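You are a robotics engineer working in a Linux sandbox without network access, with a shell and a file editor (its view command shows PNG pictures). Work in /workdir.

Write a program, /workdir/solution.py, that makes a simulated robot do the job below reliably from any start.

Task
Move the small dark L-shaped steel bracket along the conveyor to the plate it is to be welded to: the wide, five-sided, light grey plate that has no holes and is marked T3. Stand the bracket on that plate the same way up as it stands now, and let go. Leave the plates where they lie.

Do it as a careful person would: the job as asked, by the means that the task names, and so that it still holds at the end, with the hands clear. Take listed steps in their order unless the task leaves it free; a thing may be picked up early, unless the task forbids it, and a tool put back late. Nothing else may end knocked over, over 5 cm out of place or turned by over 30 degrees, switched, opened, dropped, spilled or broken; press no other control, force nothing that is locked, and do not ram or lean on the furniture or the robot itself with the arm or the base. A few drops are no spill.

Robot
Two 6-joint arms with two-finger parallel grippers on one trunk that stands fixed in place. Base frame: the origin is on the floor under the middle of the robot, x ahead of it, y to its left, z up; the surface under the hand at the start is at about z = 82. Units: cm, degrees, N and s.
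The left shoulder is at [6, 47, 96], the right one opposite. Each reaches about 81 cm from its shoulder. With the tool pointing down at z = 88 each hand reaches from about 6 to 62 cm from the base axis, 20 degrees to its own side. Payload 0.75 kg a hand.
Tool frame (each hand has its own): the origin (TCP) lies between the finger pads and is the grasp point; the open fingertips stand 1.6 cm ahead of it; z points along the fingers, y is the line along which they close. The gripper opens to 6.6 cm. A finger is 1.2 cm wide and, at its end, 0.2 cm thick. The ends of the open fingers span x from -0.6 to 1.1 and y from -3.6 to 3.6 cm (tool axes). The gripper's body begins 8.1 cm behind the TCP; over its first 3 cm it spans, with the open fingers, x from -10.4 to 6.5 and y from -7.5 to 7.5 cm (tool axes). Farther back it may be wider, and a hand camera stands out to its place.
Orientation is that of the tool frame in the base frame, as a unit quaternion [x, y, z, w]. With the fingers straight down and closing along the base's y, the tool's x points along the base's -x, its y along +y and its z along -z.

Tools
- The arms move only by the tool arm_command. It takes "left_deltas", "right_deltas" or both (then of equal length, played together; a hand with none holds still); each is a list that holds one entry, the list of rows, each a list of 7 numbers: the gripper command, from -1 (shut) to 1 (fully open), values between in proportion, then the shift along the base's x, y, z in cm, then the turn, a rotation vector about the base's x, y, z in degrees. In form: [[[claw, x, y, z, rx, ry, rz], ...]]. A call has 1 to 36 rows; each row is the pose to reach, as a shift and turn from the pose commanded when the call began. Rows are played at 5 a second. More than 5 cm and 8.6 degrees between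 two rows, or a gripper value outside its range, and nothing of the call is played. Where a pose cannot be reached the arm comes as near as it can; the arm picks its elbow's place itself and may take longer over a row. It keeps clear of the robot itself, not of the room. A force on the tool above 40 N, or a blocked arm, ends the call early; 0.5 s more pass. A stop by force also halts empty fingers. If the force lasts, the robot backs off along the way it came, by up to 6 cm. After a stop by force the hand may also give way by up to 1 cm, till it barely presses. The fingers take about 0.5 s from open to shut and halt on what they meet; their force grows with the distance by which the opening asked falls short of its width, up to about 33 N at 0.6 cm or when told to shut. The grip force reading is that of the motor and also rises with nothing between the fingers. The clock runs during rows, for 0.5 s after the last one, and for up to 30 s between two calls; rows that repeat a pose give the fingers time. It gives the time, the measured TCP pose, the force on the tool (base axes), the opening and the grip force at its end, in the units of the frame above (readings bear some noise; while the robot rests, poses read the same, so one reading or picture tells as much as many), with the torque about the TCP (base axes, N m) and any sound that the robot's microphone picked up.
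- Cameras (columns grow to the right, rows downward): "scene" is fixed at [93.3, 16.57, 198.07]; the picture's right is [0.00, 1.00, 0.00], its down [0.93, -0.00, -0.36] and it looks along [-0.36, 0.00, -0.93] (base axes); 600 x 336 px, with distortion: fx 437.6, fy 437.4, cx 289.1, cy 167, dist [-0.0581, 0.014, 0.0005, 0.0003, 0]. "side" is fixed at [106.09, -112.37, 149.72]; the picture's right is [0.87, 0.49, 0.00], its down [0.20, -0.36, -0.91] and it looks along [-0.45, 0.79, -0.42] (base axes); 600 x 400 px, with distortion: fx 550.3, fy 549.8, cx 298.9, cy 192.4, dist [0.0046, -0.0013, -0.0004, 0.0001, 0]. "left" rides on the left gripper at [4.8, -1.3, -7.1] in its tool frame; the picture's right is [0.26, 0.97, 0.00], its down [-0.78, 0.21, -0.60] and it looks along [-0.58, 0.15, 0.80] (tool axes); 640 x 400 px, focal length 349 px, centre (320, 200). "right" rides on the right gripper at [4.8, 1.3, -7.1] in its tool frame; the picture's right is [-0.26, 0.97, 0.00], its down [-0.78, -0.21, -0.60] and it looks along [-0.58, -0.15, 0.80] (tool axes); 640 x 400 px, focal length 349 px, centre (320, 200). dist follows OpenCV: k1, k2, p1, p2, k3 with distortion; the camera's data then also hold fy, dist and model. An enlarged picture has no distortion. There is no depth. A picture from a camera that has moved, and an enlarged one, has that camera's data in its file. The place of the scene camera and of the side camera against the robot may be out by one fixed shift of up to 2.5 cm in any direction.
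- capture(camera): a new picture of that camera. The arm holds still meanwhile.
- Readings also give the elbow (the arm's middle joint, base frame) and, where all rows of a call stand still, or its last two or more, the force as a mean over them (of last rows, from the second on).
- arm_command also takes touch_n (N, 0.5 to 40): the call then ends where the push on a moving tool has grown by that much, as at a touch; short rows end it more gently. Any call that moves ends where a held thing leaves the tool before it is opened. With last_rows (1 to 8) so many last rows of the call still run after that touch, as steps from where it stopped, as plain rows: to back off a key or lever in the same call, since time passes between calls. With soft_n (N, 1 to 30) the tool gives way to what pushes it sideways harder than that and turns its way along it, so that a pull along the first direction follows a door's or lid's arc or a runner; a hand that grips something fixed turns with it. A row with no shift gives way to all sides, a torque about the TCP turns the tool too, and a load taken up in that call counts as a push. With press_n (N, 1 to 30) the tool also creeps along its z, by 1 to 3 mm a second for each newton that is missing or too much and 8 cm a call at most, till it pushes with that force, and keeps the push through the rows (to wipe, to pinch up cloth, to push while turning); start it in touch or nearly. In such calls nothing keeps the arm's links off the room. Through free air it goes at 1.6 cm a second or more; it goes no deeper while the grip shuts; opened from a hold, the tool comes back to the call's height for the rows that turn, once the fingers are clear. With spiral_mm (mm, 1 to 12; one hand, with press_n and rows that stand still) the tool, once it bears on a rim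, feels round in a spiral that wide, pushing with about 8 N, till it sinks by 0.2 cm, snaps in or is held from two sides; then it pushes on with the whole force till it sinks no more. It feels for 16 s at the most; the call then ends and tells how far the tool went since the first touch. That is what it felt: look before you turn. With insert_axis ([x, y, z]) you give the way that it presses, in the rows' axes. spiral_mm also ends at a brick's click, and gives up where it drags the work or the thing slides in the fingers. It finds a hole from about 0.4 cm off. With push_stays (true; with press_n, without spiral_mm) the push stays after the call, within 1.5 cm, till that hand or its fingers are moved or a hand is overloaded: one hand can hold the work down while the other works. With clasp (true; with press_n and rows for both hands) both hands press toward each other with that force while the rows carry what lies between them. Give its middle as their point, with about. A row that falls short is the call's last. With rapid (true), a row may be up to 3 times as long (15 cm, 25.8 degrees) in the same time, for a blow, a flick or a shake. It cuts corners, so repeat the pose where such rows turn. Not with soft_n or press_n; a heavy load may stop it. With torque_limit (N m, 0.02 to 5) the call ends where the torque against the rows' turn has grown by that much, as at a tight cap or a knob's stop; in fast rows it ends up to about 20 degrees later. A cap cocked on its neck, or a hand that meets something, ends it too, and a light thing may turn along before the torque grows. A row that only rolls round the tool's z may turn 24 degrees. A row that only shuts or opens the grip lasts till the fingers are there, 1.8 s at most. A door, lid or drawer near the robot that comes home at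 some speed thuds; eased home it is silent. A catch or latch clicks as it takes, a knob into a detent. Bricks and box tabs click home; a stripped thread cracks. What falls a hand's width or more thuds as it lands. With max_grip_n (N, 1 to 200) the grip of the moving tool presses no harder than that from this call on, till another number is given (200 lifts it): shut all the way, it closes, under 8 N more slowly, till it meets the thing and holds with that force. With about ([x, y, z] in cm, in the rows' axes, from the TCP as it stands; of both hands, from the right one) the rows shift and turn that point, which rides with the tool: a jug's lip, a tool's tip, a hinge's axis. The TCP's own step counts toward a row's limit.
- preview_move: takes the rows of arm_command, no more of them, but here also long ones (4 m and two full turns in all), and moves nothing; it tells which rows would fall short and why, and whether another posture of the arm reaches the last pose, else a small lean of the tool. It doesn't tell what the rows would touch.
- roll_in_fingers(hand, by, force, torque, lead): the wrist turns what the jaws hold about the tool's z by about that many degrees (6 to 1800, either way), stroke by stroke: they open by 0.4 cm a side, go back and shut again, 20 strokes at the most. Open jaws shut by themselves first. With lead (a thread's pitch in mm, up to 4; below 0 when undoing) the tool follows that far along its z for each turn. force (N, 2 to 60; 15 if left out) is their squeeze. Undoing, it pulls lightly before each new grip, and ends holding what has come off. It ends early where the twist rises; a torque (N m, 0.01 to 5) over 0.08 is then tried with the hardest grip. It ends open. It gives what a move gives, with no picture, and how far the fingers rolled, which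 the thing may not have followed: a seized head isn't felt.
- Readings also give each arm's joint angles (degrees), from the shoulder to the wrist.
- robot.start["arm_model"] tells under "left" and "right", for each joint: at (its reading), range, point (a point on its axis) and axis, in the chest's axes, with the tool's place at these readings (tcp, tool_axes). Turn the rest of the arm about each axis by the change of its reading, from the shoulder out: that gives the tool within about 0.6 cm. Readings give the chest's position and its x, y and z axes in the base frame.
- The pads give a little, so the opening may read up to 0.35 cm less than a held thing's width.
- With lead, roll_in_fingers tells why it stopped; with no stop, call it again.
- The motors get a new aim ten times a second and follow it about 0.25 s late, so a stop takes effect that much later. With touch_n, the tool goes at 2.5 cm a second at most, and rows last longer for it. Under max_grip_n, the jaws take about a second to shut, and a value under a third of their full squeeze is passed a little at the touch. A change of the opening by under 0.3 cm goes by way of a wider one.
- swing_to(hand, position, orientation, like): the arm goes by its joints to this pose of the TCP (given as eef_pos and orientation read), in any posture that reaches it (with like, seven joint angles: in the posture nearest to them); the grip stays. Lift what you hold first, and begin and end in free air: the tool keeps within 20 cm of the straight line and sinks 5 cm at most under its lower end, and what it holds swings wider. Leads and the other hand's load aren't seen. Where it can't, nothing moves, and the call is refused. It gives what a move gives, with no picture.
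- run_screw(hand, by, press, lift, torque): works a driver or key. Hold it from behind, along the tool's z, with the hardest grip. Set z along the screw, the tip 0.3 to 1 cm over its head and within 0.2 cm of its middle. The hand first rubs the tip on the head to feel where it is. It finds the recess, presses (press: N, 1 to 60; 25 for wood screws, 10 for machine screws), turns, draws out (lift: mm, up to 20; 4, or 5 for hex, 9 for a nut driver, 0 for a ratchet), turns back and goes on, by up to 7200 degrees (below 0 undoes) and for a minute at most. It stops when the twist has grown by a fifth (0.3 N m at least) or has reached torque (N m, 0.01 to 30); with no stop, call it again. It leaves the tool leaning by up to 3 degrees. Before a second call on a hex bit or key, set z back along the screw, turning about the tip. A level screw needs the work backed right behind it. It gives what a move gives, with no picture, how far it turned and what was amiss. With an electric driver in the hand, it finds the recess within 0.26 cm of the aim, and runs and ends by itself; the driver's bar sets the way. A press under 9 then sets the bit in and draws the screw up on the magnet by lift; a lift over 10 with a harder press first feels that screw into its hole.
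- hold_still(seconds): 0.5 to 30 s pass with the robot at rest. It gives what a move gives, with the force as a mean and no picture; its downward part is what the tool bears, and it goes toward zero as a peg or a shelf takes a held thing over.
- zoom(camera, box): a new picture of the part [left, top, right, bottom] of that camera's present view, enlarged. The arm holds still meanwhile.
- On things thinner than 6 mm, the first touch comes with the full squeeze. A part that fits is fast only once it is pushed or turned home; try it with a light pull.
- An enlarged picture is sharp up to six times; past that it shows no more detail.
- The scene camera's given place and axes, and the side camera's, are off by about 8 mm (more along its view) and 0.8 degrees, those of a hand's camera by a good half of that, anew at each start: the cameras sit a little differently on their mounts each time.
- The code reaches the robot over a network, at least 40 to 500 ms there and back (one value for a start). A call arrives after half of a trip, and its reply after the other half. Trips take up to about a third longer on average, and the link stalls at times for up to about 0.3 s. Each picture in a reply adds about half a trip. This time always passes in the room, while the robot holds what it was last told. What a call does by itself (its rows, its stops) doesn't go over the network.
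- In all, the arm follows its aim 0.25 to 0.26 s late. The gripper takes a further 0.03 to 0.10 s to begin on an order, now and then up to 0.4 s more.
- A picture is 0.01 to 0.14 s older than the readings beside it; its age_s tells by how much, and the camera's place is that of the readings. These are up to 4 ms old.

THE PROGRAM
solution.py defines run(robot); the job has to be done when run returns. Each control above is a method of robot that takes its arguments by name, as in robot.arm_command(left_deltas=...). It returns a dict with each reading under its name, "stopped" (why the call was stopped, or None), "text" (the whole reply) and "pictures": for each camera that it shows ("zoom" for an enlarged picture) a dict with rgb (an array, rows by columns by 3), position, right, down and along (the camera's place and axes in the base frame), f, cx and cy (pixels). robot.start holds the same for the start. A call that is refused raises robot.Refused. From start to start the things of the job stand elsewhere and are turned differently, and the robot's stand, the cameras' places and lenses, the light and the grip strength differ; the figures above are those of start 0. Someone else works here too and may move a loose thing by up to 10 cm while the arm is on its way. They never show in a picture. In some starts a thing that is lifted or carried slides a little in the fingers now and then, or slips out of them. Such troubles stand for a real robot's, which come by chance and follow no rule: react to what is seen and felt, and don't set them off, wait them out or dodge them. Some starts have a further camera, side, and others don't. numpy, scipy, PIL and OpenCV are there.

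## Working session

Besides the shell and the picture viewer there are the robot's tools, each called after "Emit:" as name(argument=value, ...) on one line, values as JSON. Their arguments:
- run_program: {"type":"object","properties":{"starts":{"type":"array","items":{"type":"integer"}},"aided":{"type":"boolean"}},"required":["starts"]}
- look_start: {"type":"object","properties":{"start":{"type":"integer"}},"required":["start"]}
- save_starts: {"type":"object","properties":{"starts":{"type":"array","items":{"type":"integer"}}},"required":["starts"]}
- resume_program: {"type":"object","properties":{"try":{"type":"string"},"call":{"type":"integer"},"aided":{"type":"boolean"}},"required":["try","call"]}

Start 0 reads:
clock: 0.0
left_eef_pos: [36.4, 67.22, 107.72]
left_orientation: [0.0, 1.0, -0.01, -0.017]
left_contact_force: [0.1, -0.5, -0.1]
left_wrist_torque: [0.07, -0.06, -0.01]
left_gripper_width: 6.62
left_finger_force: 0.0
left_joint angles: [-33.6, 2.7, 0.0, 83.5, 0.0, 96.1, -33.6]
left_elbow: [12.1, 51.05, 125.94]
right_eef_pos: [35.98, -21.27, 105.61]
right_orientation: [-0.002, 1.0, -0.004, -0.004]
right_contact_force: [0.1, -0.3, -0.3]
right_wrist_torque: [0.01, -0.04, -0.01]
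right_gripper_width: 6.61
right_finger_force: 0.1
right_joint angles: [40.6, 7.4, 0.0, 81.4, 0.0, 91.9, 40.4]
right_elbow: [13.55, -40.8, 124.97]
chest position: [-0.01, 0.0, 96.0]
chest axes: [[1.0, 0.0, 0.0], [0.0, 1.0, 0.0], [0.0, 0.0, 1.0]]
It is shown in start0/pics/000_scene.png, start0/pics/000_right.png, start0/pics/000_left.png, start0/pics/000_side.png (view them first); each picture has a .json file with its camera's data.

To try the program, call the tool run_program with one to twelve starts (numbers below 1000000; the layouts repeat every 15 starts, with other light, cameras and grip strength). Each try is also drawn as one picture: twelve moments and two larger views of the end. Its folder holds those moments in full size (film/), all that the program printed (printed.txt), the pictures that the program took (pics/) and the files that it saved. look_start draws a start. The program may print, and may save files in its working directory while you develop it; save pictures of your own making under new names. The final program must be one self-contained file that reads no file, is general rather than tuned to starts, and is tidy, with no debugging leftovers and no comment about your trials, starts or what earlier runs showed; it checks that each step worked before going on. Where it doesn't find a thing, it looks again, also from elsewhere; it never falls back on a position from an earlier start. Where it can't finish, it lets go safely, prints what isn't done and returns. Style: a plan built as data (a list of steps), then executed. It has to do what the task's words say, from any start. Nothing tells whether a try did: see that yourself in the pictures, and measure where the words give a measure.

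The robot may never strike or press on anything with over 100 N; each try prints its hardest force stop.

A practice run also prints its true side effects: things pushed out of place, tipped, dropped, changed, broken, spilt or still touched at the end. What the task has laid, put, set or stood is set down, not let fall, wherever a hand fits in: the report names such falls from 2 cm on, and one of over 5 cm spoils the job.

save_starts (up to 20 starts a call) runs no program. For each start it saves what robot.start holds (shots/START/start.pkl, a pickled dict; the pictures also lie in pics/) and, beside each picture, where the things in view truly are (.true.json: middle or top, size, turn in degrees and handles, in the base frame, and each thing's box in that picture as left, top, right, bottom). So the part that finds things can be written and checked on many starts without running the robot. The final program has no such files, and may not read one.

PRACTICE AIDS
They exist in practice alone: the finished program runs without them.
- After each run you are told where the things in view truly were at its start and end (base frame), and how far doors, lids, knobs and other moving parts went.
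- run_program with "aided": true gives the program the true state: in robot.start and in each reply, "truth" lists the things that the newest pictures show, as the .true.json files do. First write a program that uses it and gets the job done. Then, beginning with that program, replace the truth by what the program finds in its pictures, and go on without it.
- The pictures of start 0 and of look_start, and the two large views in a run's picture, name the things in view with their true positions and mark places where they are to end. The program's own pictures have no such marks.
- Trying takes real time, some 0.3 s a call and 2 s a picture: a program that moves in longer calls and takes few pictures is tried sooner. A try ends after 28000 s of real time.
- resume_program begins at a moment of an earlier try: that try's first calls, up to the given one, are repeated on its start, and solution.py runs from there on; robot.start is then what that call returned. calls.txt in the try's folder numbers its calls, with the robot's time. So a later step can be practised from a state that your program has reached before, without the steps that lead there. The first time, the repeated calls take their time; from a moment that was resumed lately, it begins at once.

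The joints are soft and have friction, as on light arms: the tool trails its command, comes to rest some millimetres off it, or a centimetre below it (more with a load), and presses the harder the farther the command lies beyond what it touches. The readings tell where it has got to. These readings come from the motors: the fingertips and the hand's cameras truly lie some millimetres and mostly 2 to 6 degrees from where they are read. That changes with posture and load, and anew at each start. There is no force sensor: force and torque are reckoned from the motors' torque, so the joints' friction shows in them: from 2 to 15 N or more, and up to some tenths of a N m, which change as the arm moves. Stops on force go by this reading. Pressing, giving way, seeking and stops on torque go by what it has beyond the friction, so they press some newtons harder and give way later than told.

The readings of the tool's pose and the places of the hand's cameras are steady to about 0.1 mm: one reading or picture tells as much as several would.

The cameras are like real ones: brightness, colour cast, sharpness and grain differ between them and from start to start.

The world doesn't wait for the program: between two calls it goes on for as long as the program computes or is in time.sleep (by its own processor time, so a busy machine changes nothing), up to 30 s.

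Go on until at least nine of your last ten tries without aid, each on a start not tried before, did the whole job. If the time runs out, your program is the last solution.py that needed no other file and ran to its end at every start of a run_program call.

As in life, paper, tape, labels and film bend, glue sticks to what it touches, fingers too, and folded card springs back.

```bash
cd /workdir; ls -laR . | head -50; for f in start0/pics/*.json; do echo $f; cat $f; echo; done; nproc; python3 -V
```

```text
.:
total 16
drwxr-xr-x  4 agent agent 4096 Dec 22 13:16 .
drwxr-xr-x 22 root  root  4096 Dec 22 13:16 ..
drwxr-xr-x  2 agent agent 4096 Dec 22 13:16 pics
drwxr-xr-x  3 agent agent 4096 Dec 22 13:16 start0

./pics:
total 8
drwxr-xr-x 2 agent agent 4096 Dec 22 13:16 .
drwxr-xr-x 4 agent agent 4096 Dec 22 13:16 ..

./start0:
total 12
drwxr-xr-x 3 agent agent 4096 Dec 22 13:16 .
drwxr-xr-x 4 agent agent 4096 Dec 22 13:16 ..
drwxr-xr-x 2 agent agent 4096 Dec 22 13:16 pics

./start0/pics:
total 1076
drwxr-xr-x 2 agent agent   4096 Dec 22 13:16 .
drwxr-xr-x 3 agent agent   4096 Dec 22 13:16 ..
-rw-r--r-- 1 agent agent    194 Jan  1  1970 000_left.json
-rw-r--r-- 1 agent agent 256819 Jan  1  1970 000_left.png
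-rw-r--r-- 1 agent agent    199 Jan  1  1970 000_right.json
-rw-r--r-- 1 agent agent 260425 Jan  1  1970 000_right.png
-rw-r--r-- 1 agent agent    268 Jan  1  1970 000_scene.json
-rw-r--r-- 1 agent agent 226663 Jan  1  1970 000_scene.png
-rw-r--r-- 1 agent agent    275 Jan  1  1970 000_side.json
-rw-r--r-- 1 agent agent 325911 Jan  1  1970 000_side.png
start0/pics/000_left.json
{"position": [31.72, 66.15, 115.02], "right": [-0.2571, 0.9663, -0.0109], "down": [0.7947, 0.2178, 0.5667], "along": [0.55, 0.137, -0.8239], "f": 348.9, "cx": 320.0, "cy": 200.0, "age_s": 0.038}
start0/pics/000_right.json
{"position": [31.27, -19.98, 112.82], "right": [0.2536, 0.9672, -0.0094], "down": [0.7819, -0.1992, 0.5908], "along": [0.5696, -0.1571, -0.8068], "f": 348.9, "cx": 320.0, "cy": 200.0, "age_s": 0.027}
start0/pics/000_scene.json
{"position": [93.3, 16.57, 198.07], "right": [0.0021, 1.0, 0.0], "down": [0.9311, -0.0019, -0.3647], "along": [-0.3647, 0.0008, -0.9311], "f": 437.6, "cx": 289.1, "cy": 167.0, "fy": 437.4, "dist": [-0.0581, 0.014, 0.0005, 0.0003, 0], "model": "radial", "age_s": 0.026}
start0/pics/000_side.json
{"position": [106.09, -112.37, 149.72], "right": [0.8714, 0.4906, 0.0], "down": [0.2045, -0.3632, -0.909], "along": [-0.446, 0.7921, -0.4168], "f": 550.3, "cx": 298.9, "cy": 192.4, "fy": 549.8, "dist": [0.0046, -0.0013, -0.0004, 0.0001, 0], "model": "radial", "age_s": 0.044}
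2
Python 3.13.15
```

View /workdir/start0/pics/000_scene.png

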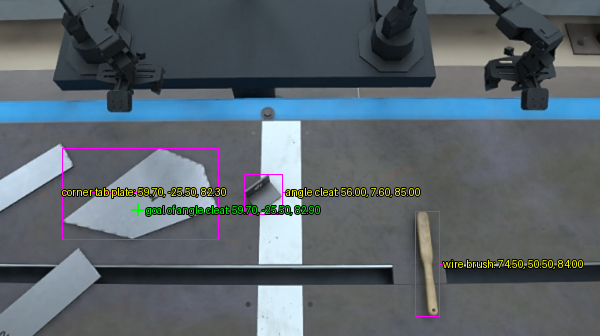

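View /workdir/start0/pics/000_right.png

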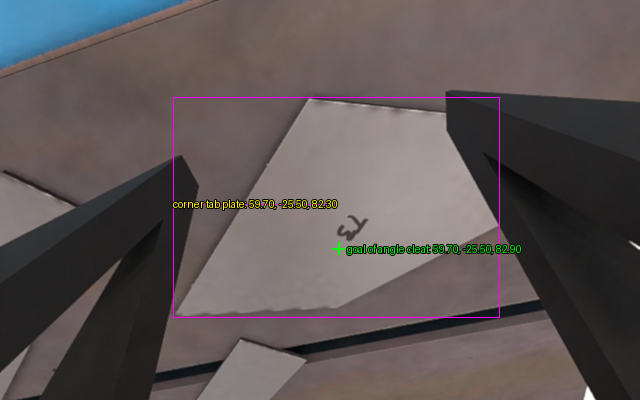

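View /workdir/start0/pics/000_left.png

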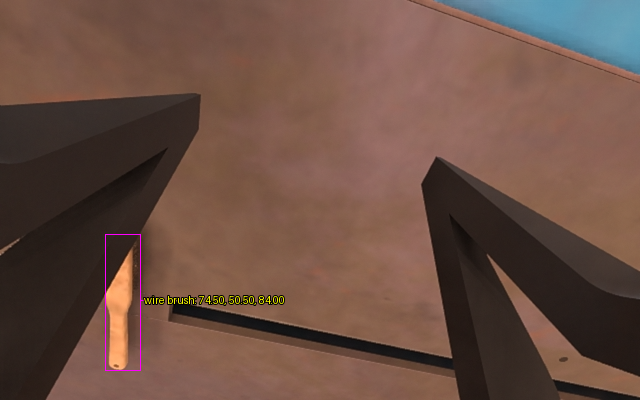

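View /workdir/start0/pics/000_side.png

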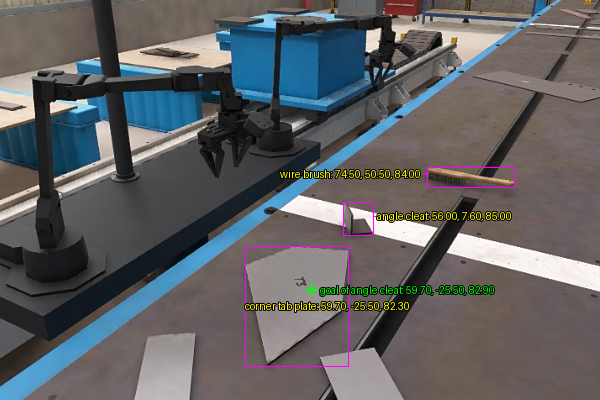

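Emit:
save_starts(starts=[0,1,2,3,4,5,6,7,8,9,10,11,12,13,14,15,16,17,18,19])

```text
shots/0: start.pkl, pics/000_scene.true.json, pics/000_right.true.json, pics/000_left.true.json, pics/000_side.true.json
shots/1: start.pkl, pics/000_scene.true.json, pics/000_right.true.json, pics/000_left.true.json, pics/000_side.true.json
shots/2: start.pkl, pics/000_scene.true.json, pics/000_right.true.json, pics/000_left.true.json, pics/000_side.true.json
shots/3: start.pkl, pics/000_scene.true.json, pics/000_right.true.json, pics/000_left.true.json, pics/000_side.true.json
shots/4: start.pkl, pics/000_scene.true.json, pics/000_right.true.json, pics/000_left.true.json, pics/000_side.true.json
shots/5: start.pkl, pics/000_scene.true.json, pics/000_right.true.json, pics/000_left.true.json, pics/000_side.true.json
shots/6: start.pkl, pics/000_scene.true.json, pics/000_right.true.json, pics/000_left.true.json, pics/000_side.true.json
shots/7: start.pkl, pics/000_scene.true.json, pics/000_right.true.json, pics/000_left.true.json, pics/000_side.true.json
shots/8: start.pkl, pics/000_scene.true.json, pics/000_right.true.json, pics/000_left.true.json, pics/000_side.true.json
shots/9: start.pkl, pics/000_scene.true.json, pics/000_right.true.json, pics/000_left.true.json, pics/000_side.true.json
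shots/10: start.pkl, pics/000_scene.true.json, pics/000_right.true.json, pics/000_left.true.json, pics/000_side.true.json
shots/11: start.pkl, pics/000_scene.true.json, pics/000_right.true.json, pics/000_left.true.json, pics/000_side.true.json
shots/12: start.pkl, pics/000_scene.true.json, pics/000_right.true.json, pics/000_left.true.json, pics/000_side.true.json
shots/13: start.pkl, pics/000_scene.true.json, pics/000_right.true.json, pics/000_left.true.json, pics/000_side.true.json
shots/14: start.pkl, pics/000_scene.true.json, pics/000_right.true.json, pics/000_left.true.json, pics/000_side.true.json
shots/15: start.pkl, pics/000_scene.true.json, pics/000_right.true.json, pics/000_left.true.json, pics/000_side.true.json
shots/16: start.pkl, pics/000_scene.true.json, pics/000_right.true.json, pics/000_left.true.json, pics/000_side.true.json
shots/17: start.pkl, pics/000_scene.true.json, pics/000_right.true.json, pics/000_left.true.json, pics/000_side.true.json
shots/18: start.pkl, pics/000_scene.true.json, pics/000_right.true.json, pics/000_left.true.json, pics/000_side.true.json
shots/19: start.pkl, pics/000_scene.true.json, pics/000_right.true.json, pics/000_left.true.json, pics/000_side.true.json
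```

```bash
cd /workdir; ls shots/0 shots/0/pics; cat shots/0/pics/000_scene.true.json; echo; python3 -c "
import pickle,numpy as np
s=pickle.load(open('shots/0/start.pkl','rb'))
for k,v in s.items():
    if k=='pictures':
        for c,p in v.items(): print(c,{a:(b.shape if a=='rgb' else b) for a,b in p.items()})
    else: print(k,':',v)
"
```

```text
shots/0:
pics
start.pkl

shots/0/pics:
000_left.json
000_left.png
000_left.true.json
000_right.json
000_right.png
000_right.true.json
000_scene.json
000_scene.png
000_scene.true.json
000_side.json
000_side.png
000_side.true.json
{"time_s": 0.0, "things": [{"name": "angle cleat", "centre": [56.0, 7.6, 85.0], "size": [6.0, 8.0, 6.0], "yaw": 38.0, "tilt": 0, "foot_top_z": [82.0, 88.0], "box": [244, 174, 282, 214]}, {"name": "corner tab plate", "centre": [59.7, -25.5, 82.3], "size": [40.4, 25.6, 0.6], "yaw": -49.0, "tilt": 0, "foot_top_z": [82.0, 82.6], "box": [62, 148, 218, 239]}, {"name": "wire brush", "centre": [74.5, 50.5, 84.0], "size": [26.6, 3.0, 4.0], "yaw": 180.0, "tilt": 0, "foot_top_z": [82.0, 86.0], "handles": [[82.1, 50.5, 85.3]], "box": [415, 211, 439, 316]}]}
stopped : None
text : clock: 0.0
left_eef_pos: [36.4, 67.22, 107.72]
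left_orientation: [0.0, 1.0, -0.01, -0.017]
left_contact_force: [0.1, -0.5, -0.1]
left_wrist_torque: [0.07, -0.06, -0.01]
left_gripper_width: 6.62
left_finger_force: 0.0
left_joint angles: [-33.6, 2.7, 0.0, 83.5, 0.0, 96.1, -33.6]
left_elbow: [12.1, 51.05, 125.94]
right_eef_pos: [35.98, -21.27, 105.61]
right_orientation: [-0.002, 1.0, -0.004, -0.004]
right_contact_force: [0.1, -0.3, -0.3]
right_wrist_torque: [0.01, -0.04, -0.01]
right_gripper_width: 6.61
right_finger_force: 0.1
right_joint angles: [40.6, 7.4, 0.0, 81.4, 0.0, 91.9, 40.4]
right_elbow: [13.55, -40.8, 124.97]
chest position: [-0.01, 0.0, 96.0]
chest axes: [[1.0, 0.0, 0.0], [0.0, 1.0, 0.0], [0.0, 0.0, 1.0]]
clock : 0.0
left_eef_pos : [36.4, 67.22, 107.72]
left_orientation : [0.0, 1.0, -0.01, -0.017]
left_contact_force : [0.1, -0.5, -0.1]
left_wrist_torque : [0.07, -0.06, -0.01]
left_gripper_width : 6.62
left_finger_force : 0.0
left_joint angles : [-33.6, 2.7, 0.0, 83.5, 0.0, 96.1, -33.6]
left_elbow : [12.1, 51.05, 125.94]
right_eef_pos : [35.98, -21.27, 105.61]
right_orientation : [-0.002, 1.0, -0.004, -0.004]
right_contact_force : [0.1, -0.3, -0.3]
right_wrist_torque : [0.01, -0.04, -0.01]
right_gripper_width : 6.61
right_finger_force : 0.1
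right_joint angles : [40.6, 7.4, 0.0, 81.4, 0.0, 91.9, 40.4]
right_elbow : [13.55, -40.8, 124.97]
chest position : [-0.01, 0.0, 96.0]
chest axes : [[1.0, 0.0, 0.0], [0.0, 1.0, 0.0], [0.0, 0.0, 1.0]]
scene {'position': array([ 93.3 ,  16.57, 198.07]), 'right': array([0.0021, 1.    , 0.    ]), 'down': array([ 0.9311, -0.0019, -0.3647]), 'along': array([-3.647e-01,  8.000e-04, -9.311e-01]), 'f': 437.6, 'cx': 289.1, 'cy': 167.0, 'fy': 437.4, 'dist': array([-0.0581,  0.014 ,  0.0005,  0.0003,  0.    ]), 'model': 'radial', 'age_s': 0.026, 'rgb': (336, 600, 3)}
right {'position': array([ 31.27, -19.98, 112.82]), 'right': array([ 0.2536,  0.9672, -0.0094]), 'down': array([ 0.7819, -0.1992,  0.5908]), 'along': array([ 0.5696, -0.1571, -0.8068]), 'f': 348.9, 'cx': 320.0, 'cy': 200.0, 'age_s': 0.027, 'rgb': (400, 640, 3)}
left {'position': array([ 31.72,  66.15, 115.02]), 'right': array([-0.2571,  0.9663, -0.0109]), 'down': array([0.7947, 0.2178, 0.5667]), 'along': array([ 0.55  ,  0.137 , -0.8239]), 'f': 348.9, 'cx': 320.0, 'cy': 200.0, 'age_s': 0.038, 'rgb': (400, 640, 3)}
side {'position': array([ 106.09, -112.37,  149.72]), 'right': array([0.8714, 0.4906, 0.    ]), 'down': array([ 0.2045, -0.3632, -0.909 ]), 'along': array([-0.446 ,  0.7921, -0.4168]), 'f': 550.3, 'cx': 298.9, 'cy': 192.4, 'fy': 549.8, 'dist': array([ 0.0046, -0.0013, -0.0004,  0.0001,  0.    ]), 'model': 'radial', 'age_s': 0.044, 'rgb': (400, 600, 3)}
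arm_model : {'left': {'at': [-33.6, 2.66, 0.0, 83.53, -0.02, 96.08, -33.59], 'range': [[-175.0, 175.0], [-104.0, 70.0], [0.0, 0.0], [2.0, 178.0], [-175.0, 175.0], [-105.0, 126.0], [-175.0, 175.0]], 'point': [[6.0, 47.0, -4.81], [6.0, 47.0, 0.0], [6.0, 47.0, 0.0], [12.12, 51.06, 29.69], [28.74, 62.11, 31.02], [37.05, 67.63, 31.68], [36.7, 67.4, 21.22]], 'axis': [[0.0, 0.0, -1.0], [-0.5534, 0.8329, 0.0], [0.0, 0.0, 0.0], [-0.5534, 0.8329, 0.0], [-0.8311, -0.5522, -0.0664], [-0.5535, 0.8329, 0.0003], [0.0332, 0.0218, 0.9992]], 'slides': [False, False, False, False, False, False, False], 'tcp': [36.39, 67.2, 11.72], 'tool_axes': [[-0.9995, -0.0008, 0.0325], [-0.0015, 0.9998, -0.0217], [-0.0324, -0.0218, -0.9992]]}, 'right': {'at': [40.62, 7.41, 0.0, 81.43, -0.02, 91.93, 40.42], 'range': [[-175.0, 175.0], [-104.0, 70.0], [0.0, 0.0], [2.0, 178.0], [-175.0, 175.0], [-105.0, 126.0], [-175.0, 175.0]], 'point': [[6.0, -47.0, -4.8], [6.0, -47.0, 0.0], [6.0, -47.0, 0.0], [13.42, -40.64, 28.98], [28.6, -27.62, 29.38], [36.19, -21.11, 29.59], [36.08, -21.2, 19.11]], 'axis': [[0.0, 0.0, 1.0], [-0.651, 0.7591, 0.0], [0.0, 0.0, 0.0], [-0.651, 0.7591, 0.0], [0.7589, 0.6509, 0.0202], [-0.651, 0.7591, -0.0003], [-0.01, -0.009, -0.9999]], 'slides': [False, False, False, False, False, False, False], 'tcp': [35.99, -21.29, 9.61], 'tool_axes': [[-1.0, -0.0027, 0.0093], [-0.0028, 1.0, -0.009], [-0.0093, -0.009, -0.9999]]}}
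```

```bash
cd /workdir; mkdir -p my; cat > my/m.py <<'E'
import pickle,numpy as np,cv2,json
for g in range(3):
    ims=[]
    for i in range(g*6,min(20,g*6+6)):
        s=pickle.load(open(f'shots/{i}/start.pkl','rb'))
        im=s['pictures']['scene']['rgb'][:,:,::-1].copy()
        im=cv2.resize(im,(900,504),interpolation=cv2.INTER_CUBIC)
        cv2.putText(im,str(i),(5,25),0,1,(0,255,255),2)
        ims.append(im)
    cv2.imwrite(f'my/sc{g}.png',np.vstack([np.hstack(ims[j:j+2]) for j in range(0,6,2)]))
for i in range(20):
    s=pickle.load(open(f'shots/{i}/start.pkl','rb'))
    p=s['pictures']['scene']
    print(i,list(s['pictures']),p['rgb'].shape,p['position'],np.round(p['along'],2),p['f'],s['left_eef_pos'],s['right_eef_pos'],s['chest position'] if 'chest position' in s else '')
    t=json.load(open(f'shots/{i}/pics/000_scene.true.json'))
    print('   ',t)
E
python3 my/m.py | cut -c1-900
```

```text
0 ['scene', 'right', 'left', 'side'] (336, 600, 3) [ 93.3   16.57 198.07] [-0.36  0.   -0.93] 437.6 [36.4, 67.22, 107.72] [35.98, -21.27, 105.61] [-0.01, 0.0, 96.0]
    {'time_s': 0.0, 'things': [{'name': 'angle cleat', 'centre': [56.0, 7.6, 85.0], 'size': [6.0, 8.0, 6.0], 'yaw': 38.0, 'tilt': 0, 'foot_top_z': [82.0, 88.0], 'box': [244, 174, 282, 214]}, {'name': 'corner tab plate', 'centre': [59.7, -25.5, 82.3], 'size': [40.4, 25.6, 0.6], 'yaw': -49.0, 'tilt': 0, 'foot_top_z': [82.0, 82.6], 'box': [62, 148, 218, 239]}, {'name': 'wire brush', 'centre': [74.5, 50.5, 84.0], 'size': [26.6, 3.0, 4.0], 'yaw': 180.0, 'tilt': 0, 'foot_top_z': [82.0, 86.0], 'handles': [[82.1, 50.5, 85.3]], 'box': [415, 211, 439, 316]}]}
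1 ['scene', 'right', 'left', 'side'] (336, 600, 3) [ 82.23 -32.97 219.21] [-0.34  0.16 -0.93] 437.6 [32.01, 15.1, 103.1] [30.02, -18.83, 111.2] [-0.01, -0.0, 96.0]
    {'time_s': 0.0, 'things': [{'name': 'angle cleat', 'centre': [39.3, 20.7, 85.0], 'size': [6.0, 8.0, 6.0], 'yaw': 70.0, 'tilt': 0, 'foot_top_z': [82.0, 88.0], 'box': [362, 138, 382, 166]}, {'name': 'corner tab plate', 'centre': [59.7, -25.5, 82.3], 'size': [40.4, 25.6, 0.6], 'yaw': -49.0, 'tilt': 0, 'foot_top_z': [82.0, 82.6], 'box': [210, 208, 331, 310]}]}
2 ['scene', 'right', 'left', 'side'] (336, 600, 3) [ 87.1   38.48 195.57] [-0.38 -0.19 -0.91] 437.6 [36.69, 66.68, 105.99] [33.84, -24.55, 109.5] [-0.01, -0.0, 96.01]
    {'time_s': 0.0, 'things': [{'name': 'angle cleat', 'centre': [55.2, 4.4, 85.0], 'size': [6.0, 8.0, 6.0], 'yaw': 8.0, 'tilt': 0, 'foot_top_z': [82.0, 88.0], 'box': [219, 175, 253, 210]}, {'name': 'corner tab plate', 'centre': [64.7, -25.5, 82.3], 'size': [40.4, 25.6, 0.6], 'yaw': -49.0, 'tilt': 0, 'foot_top_z': [82.0, 82.6], 'box': [61, 133, 199, 209]}]}
3 ['scene', 'right', 'left', 'side'] (336, 600, 3) [ 63.55 -30.19 189.06] [-0.12  0.28 -0.95] 323.4 [33.43, 11.73, 103.01] [30.34, -18.33, 111.3] [0.02, -0.01, 96.0]
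    {'time_s': 0.0, 'things': [{'name': 'angle cleat', 'centre': [42.3, 19.4, 85.0], 'size': [6.0, 8.0, 6.0], 'yaw': 23.0, 'tilt': 0, 'foot_top_z': [82.0, 88.0], 'box': [280, 101, 297, 128]}, {'name': 'corner tab plate', 'centre': [64.7, -25.5, 82.3], 'size': [40.4, 25.6, 0.6], 'yaw': -49.0, 'tilt': 0, 'foot_top_z': [82.0, 82.6], 'box': [248, 200, 319, 338]}]}
4 ['scene', 'right', 'left', 'side'] (336, 600, 3) [ 70.     4.16 188.61] [-0.23 -0.   -0.97] 303.6 [31.61, 15.91, 109.47] [32.16, -14.82, 103.08] [0.0, 0.0, 95.99]
    {'time_s': 0.0, 'things': [{'name': 'angle cleat', 'centre': [36.8, 21.1, 85.0], 'size': [6.0, 8.0, 6.0], 'yaw': -56.0, 'tilt': 0, 'foot_top_z': [82.0, 88.0], 'box': [326, 129, 354, 160]}, {'name': 'corner tab plate', 'centre': [59.7, -25.5, 82.3], 'size': [40.4, 25.6, 0.6], 'yaw': -49.0, 'tilt': 0, 'foot_top_z': [82.0, 82.6], 'box': [143, 156, 265, 230]}]}
5 ['scene', 'right', 'left', 'side'] (336, 600, 3) [ 66.25 -46.44 184.41] [-0.18  0.42 -0.89] 330.9 [26.59, 11.5, 108.55] [26.46, -11.89, 108.64] [-0.01, 0.01, 96.0]
    {'time_s': 0.0, 'things': [{'name': 'angle cleat', 'centre': [37.5, 15.5, 85.0], 'size': [6.0, 8.0, 6.0], 'yaw': -80.0, 'tilt': 0, 'foot_top_z': [82.0, 88.0], 'box': [271, 114, 295, 140]}, {'name': 'corner tab plate', 'centre': [59.7, -25.5, 82.3], 'size': [40.4, 25.6, 0.6], 'yaw': -49.0, 'tilt': 0, 'foot_top_z': [82.0, 82.6], 'box': [245, 199, 321, 342]}]}
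6 ['scene', 'right', 'left', 'side'] (336, 600, 3) [ 86.39  29.41 200.57] [-0.33 -0.05 -0.94] 437.6 [31.13, 73.2, 101.96] [33.62, -10.99, 103.04] [-0.01, 0.01, 95.99]
    {'time_s': 0.0, 'things': [{'name': 'angle cleat', 'centre': [58.7, 28.4, 85.0], 'size': [6.0, 8.0, 6.0], 'yaw': 59.0, 'tilt': 0, 'foot_top_z': [82.0, 88.0], 'box': [287, 191, 322, 232]}, {'name': 'corner tab plate', 'centre': [59.7, -20.5, 82.3], 'size': [40.4, 25.6, 0.6], 'yaw': -49.0, 'tilt': 0, 'foot_top_z': [82.0, 82.6], 'box': [52, 133, 203, 220]}]}
7 ['scene', 'right', 'left', 'side'] (336, 600, 3) [ 73.84 -27.02 189.29] [-0.34  0.15 -0.93] 330.7 [33.72, 10.84, 103.07] [26.13, -12.62, 108.81] [-0.01, 0.01, 96.02]
    {'time_s': 0.0, 'things': [{'name': 'angle cleat', 'centre': [39.5, 20.9, 85.0], 'size': [6.0, 8.0, 6.0], 'yaw': -159.0, 'tilt': 0, 'foot_top_z': [82.0, 88.0], 'box': [363, 133, 394, 158]}, {'name': 'corner tab plate', 'centre': [59.7, -30.5, 82.3], 'size': [40.4, 25.6, 0.6], 'yaw': -49.0, 'tilt': 0, 'foot_top_z': [82.0, 82.6], 'box': [199, 202, 322, 300]}]}
8 ['scene', 'right', 'left', 'side'] (336, 600, 3) [ 43.51   2.97 190.53] [-0.05 -0.02 -1.  ] 345.7 [37.01, 19.58, 103.1] [33.79, -10.65, 104.98] [-0.01, 0.0, 96.0]
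    {'time_s': 0.0, 'things': [{'name': 'angle cleat', 'centre': [45.2, 33.6, 85.0], 'size': [6.0, 8.0, 6.0], 'yaw': 37.0, 'tilt': 0, 'foot_top_z': [82.0, 88.0], 'box': [358, 211, 386, 237]}, {'name': 'corner tab plate', 'centre': [59.7, -25.5, 82.3], 'size': [40.4, 25.6, 0.6], 'yaw': -49.0, 'tilt': 0, 'foot_top_z': [82.0, 82.6], 'box': [111, 148, 242, 222]}]}
9 ['scene', 'right', 'left', 'side'] (336, 600, 3) [ 55.36 -25.78 193.4 ] [-0.21  0.2  -0.96] 345.1 [27.38, 9.46, 105.84] [36.25, -20.9, 105.56] [-0.01, 0.0, 96.0]
    {'time_s': 0.0, 'things': [{'name': 'angle cleat', 'centre': [36.9, 14.3, 85.0], 'size': [6.0, 8.0, 6.0], 'yaw': -49.0, 'tilt': 0, 'foot_top_z': [82.0, 88.0], 'box': [326, 139, 353, 164]}, {'name': 'corner tab plate', 'centre': [59.7, -30.5, 82.3], 'size': [40.4, 25.6, 0.6], 'yaw': -49.0, 'tilt': 0, 'foot_top_z': [82.0, 82.6], 'box': [240, 233, 334, 346]}]}
10 ['scene', 'right', 'left', 'side'] (336, 600, 3) [ 74.63  -8.06 202.5 ] [-0.19  0.01 -0.98] 431.2 [35.3, 68.4, 101.67] [31.3, -16.62, 108.19] [0.01, -0.02, 95.99]
    {'time_s': 0.0, 'things': [{'name': 'angle cleat', 'centre': [54.6, 11.7, 85.0], 'size': [6.0, 8.0, 6.0], 'yaw': -17.0, 'tilt': 0, 'foot_top_z': [82.0, 88.0], 'box': [339, 157, 374, 187]}, {'name': 'corner tab plate', 'centre': [59.7, -25.5, 82.3], 'size': [40.4, 25.6, 0.6], 'yaw': -49.0, 'tilt': 0, 'foot_top_z': [82.0, 82.6], 'box': [144, 133, 296, 227]}, {'name': 'wire brush', 'centre': [74.5, 62.1, 84.0], 'size': [26.6, 3.0, 4.0], 'yaw': 180.0, 'tilt': 0, 'foot_top_z': [82.0, 86.0], 'handles': [[82.1, 62.1, 85.3]], 'box': [524, 187, 553, 284]}]}
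11 ['scene', 'right', 'left', 'side'] (336, 600, 3) [ 54.67 -19.99 199.02] [-0.04  0.16 -0.99] 378.0 [32.12, 72.28, 102.0] [26.06, -12.55, 107.25] [-0.0, -0.02, 96.0]
    {'time_s': 0.0, 'things': [{'name': 'angle cleat', 'centre': [51.6, 22.0, 85.0], 'size': [6.0, 8.0, 6.0], 'yaw': -35.0, 'tilt': 0, 'foot_top_z': [82.0, 88.0], 'box': [299, 77, 329, 113]}, {'name': 'corner tab plate', 'centre': [59.7, -20.5, 82.3], 'size': [40.4, 25.6, 0.6], 'yaw': -49.0, 'tilt': 0, 'foot_top_z': [82.0, 82.6], 'box': [252, 170, 335, 312]}, {'name': 'wire brush', 'centre': [74.5, 77.2, 84.0], 'size': [26.6, 3.0, 4.0], 'yaw': 180.0, 'tilt': 0, 'foot_top_z': [82.0, 86.0], 'handles': [[82.1, 77.2, 85.3]]}]}
12 ['scene', 'right', 'left', 'side'] (336, 600, 3) [ 63.92 -25.08 188.44] [-0.23  0.23 -0.94] 413.1 [35.75, 21.68, 106.37] [33.09, -12.61, 103.13] [-0.0, 0.01, 96.0]
    {'time_s': 0.0, 'things': [{'name': 'angle cleat', 'centre': [48.0, 33.0, 85.0], 'size': [6.0, 8.0, 6.0], 'yaw': -41.0, 'tilt': 0, 'foot_top_z': [82.0, 88.0], 'box': [378, 101, 410, 130]}, {'name': 'corner tab plate', 'centre': [59.7, -25.5, 82.3], 'size': [40.4, 25.6, 0.6], 'yaw': -49.0, 'tilt': 0, 'foot_top_z': [82.0, 82.6], 'box': [219, 219, 330, 345]}]}
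13 ['scene', 'right', 'left', 'side'] (336, 600, 3) [ 81.96  13.08 222.28] [-0.26 -0.06 -0.96] 437.6 [32.34, 14.43, 105.29] [32.09, -14.98, 106.37] [-0.01, -0.01, 96.0]
    {'time_s': 0.0, 'things': [{'name': 'angle cleat', 'centre': [35.4, 26.9, 85.0], 'size': [6.0, 8.0, 6.0], 'yaw': -113.0, 'tilt': 0, 'foot_top_z': [82.0, 88.0], 'box': [345, 146, 375, 175]}, {'name': 'corner tab plate', 'centre': [59.7, -25.5, 82.3], 'size': [40.4, 25.6, 0.6], 'yaw': -49.0, 'tilt': 0, 'foot_top_z': [82.0, 82.6], 'box': [121, 145, 249, 220]}]}
14 ['scene', 'right', 'left', 'side'] (336, 600, 3) [ 65.45   3.48 185.77] [-0.18  0.01 -0.98] 289.6 [32.36, 14.46, 105.28] [31.85, -15.47, 103.16] [-0.01, -0.0, 96.01]
    {'time_s': 0.0, 'things': [{'name': 'angle cleat', 'centre': [39.5, 16.8, 85.0], 'size': [6.0, 8.0, 6.0], 'yaw': -46.0, 'tilt': 0, 'foot_top_z': [82.0, 88.0], 'box': [306, 133, 335, 163]}, {'name': 'corner tab plate', 'centre': [59.7, -20.5, 82.3], 'size': [40.4, 25.6, 0.6], 'yaw': -49.0, 'tilt': 0, 'foot_top_z': [82.0, 82.6], 'box': [155, 159, 276, 236]}]}
15 ['scene', 'right', 'left', 'side'] (336, 600, 3) [ 74.97  10.57 203.17] [-0.21  0.03 -0.98] 435.0 [36.27, 67.07, 101.81] [29.79, -19.16, 113.02] [-0.01, -0.03, 96.0]
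    {'time_s': 0.0, 'things': [{'name': 'angle cleat', 'centre': [56.0, 7.6, 85.0], 'size': [6.0, 8.0, 6.0], 'yaw': 38.0, 'tilt': 0, 'foot_top_z': [82.0, 88.0], 'box': [250, 165, 287, 203]}, {'name': 'corner tab plate', 'centre': [59.7, -25.5, 82.3], 'size': [40.4, 25.6, 0.6], 'yaw': -49.0, 'tilt': 0, 'foot_top_z': [82.0, 82.6], 'box': [76, 151, 225, 248]}, {'name': 'wire brush', 'centre': [74.5, 50.5, 84.0], 'size': [26.6, 3.0, 4.0], 'yaw': 180.0, 'tilt': 0, 'foot_top_z': [82.0, 86.0], 'handles': [[82.1, 50.5, 85.3]], 'box': [417, 179, 448, 277]}]}
16 ['scene', 'right', 'left', 'side'] (336, 600, 3) [ 79.34 -25.03 184.22] [-0.4   0.14 -0.91] 326.3 [34.2, 9.15, 102.99] [31.06, -17.1, 109.5] [-0.0, -0.01, 96.01]
    {'time_s': 0.0, 'things': [{'name': 'angle cleat', 'centre': [39.3, 20.7, 85.0], 'size': [6.0, 8.0, 6.0], 'yaw': 70.0, 'tilt': 0, 'foot_top_z': [82.0, 88.0], 'box': [368, 139, 387, 168]}, {'name': 'corner tab plate', 'centre': [59.7, -25.5, 82.3], 'size': [40.4, 25.6, 0.6], 'yaw': -49.0, 'tilt': 0, 'foot_top_z': [82.0, 82.6], 'box': [197, 199, 330, 294]}]}
17 ['scene', 'right', 'left', 'side'] (336, 600, 3) [ 83.93  26.8  199.25] [-0.3  -0.08 -0.95] 437.6 [36.56, 66.61, 101.87] [39.07, -26.77, 106.37] [0.01, 0.01, 96.0]
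    {'time_s': 0.0, 'things': [{'name': 'angle cleat', 'centre': [55.2, 4.4, 85.0], 'size': [6.0, 8.0, 6.0], 'yaw': 8.0, 'tilt': 0, 'foot_top_z': [82.0, 88.0], 'box': [228, 163, 260, 194]}, {'name': 'corner tab plate', 'centre': [64.7, -25.5, 82.3], 'size': [40.4, 25.6, 0.6], 'yaw': -49.0, 'tilt': 0, 'foot_top_z': [82.0, 82.6], 'box': [52, 126, 200, 211]}]}
18 ['scene', 'right', 'left', 'side'] (336, 600, 3) [ 70.71 -35.06 186.7 ] [-0.25  0.34 -0.91] 338.6 [34.22, 9.14, 102.99] [32.38, -14.28, 106.53] [-0.01, -0.01, 95.99]
    {'time_s': 0.0, 'things': [{'name': 'angle cleat', 'centre': [42.3, 19.4, 85.0], 'size': [6.0, 8.0, 6.0], 'yaw': 23.0, 'tilt': 0, 'foot_top_z': [82.0, 88.0], 'box': [307, 123, 328, 155]}, {'name': 'corner tab plate', 'centre': [64.7, -25.5, 82.3], 'size': [40.4, 25.6, 0.6], 'yaw': -49.0, 'tilt': 0, 'foot_top_z': [82.0, 82.6], 'box': [247, 221, 328, 346]}]}
19 ['scene', 'right', 'left', 'side'] (336, 600, 3) [ 87.97 -14.49 221.07] [-0.33  0.03 -0.94] 430.6 [33.83, 10.46, 103.01] [32.46, -14.22, 103.11] [0.01, 0.0, 95.99]
    {'time_s': 0.0, 'things': [{'name': 'angle cleat', 'centre': [36.8, 21.1, 85.0], 'size': [6.0, 8.0, 6.0], 'yaw': -56.0, 'tilt': 0, 'foot_top_z': [82.0, 88.0], 'box': [358, 134, 389, 167]}, {'name': 'corner tab plate', 'centre': [59.7, -25.5, 82.3], 'size': [40.4, 25.6, 0.6], 'yaw': -49.0, 'tilt': 0, 'foot_top_z': [82.0, 82.6], 'box': [172, 174, 304, 254]}]}
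```

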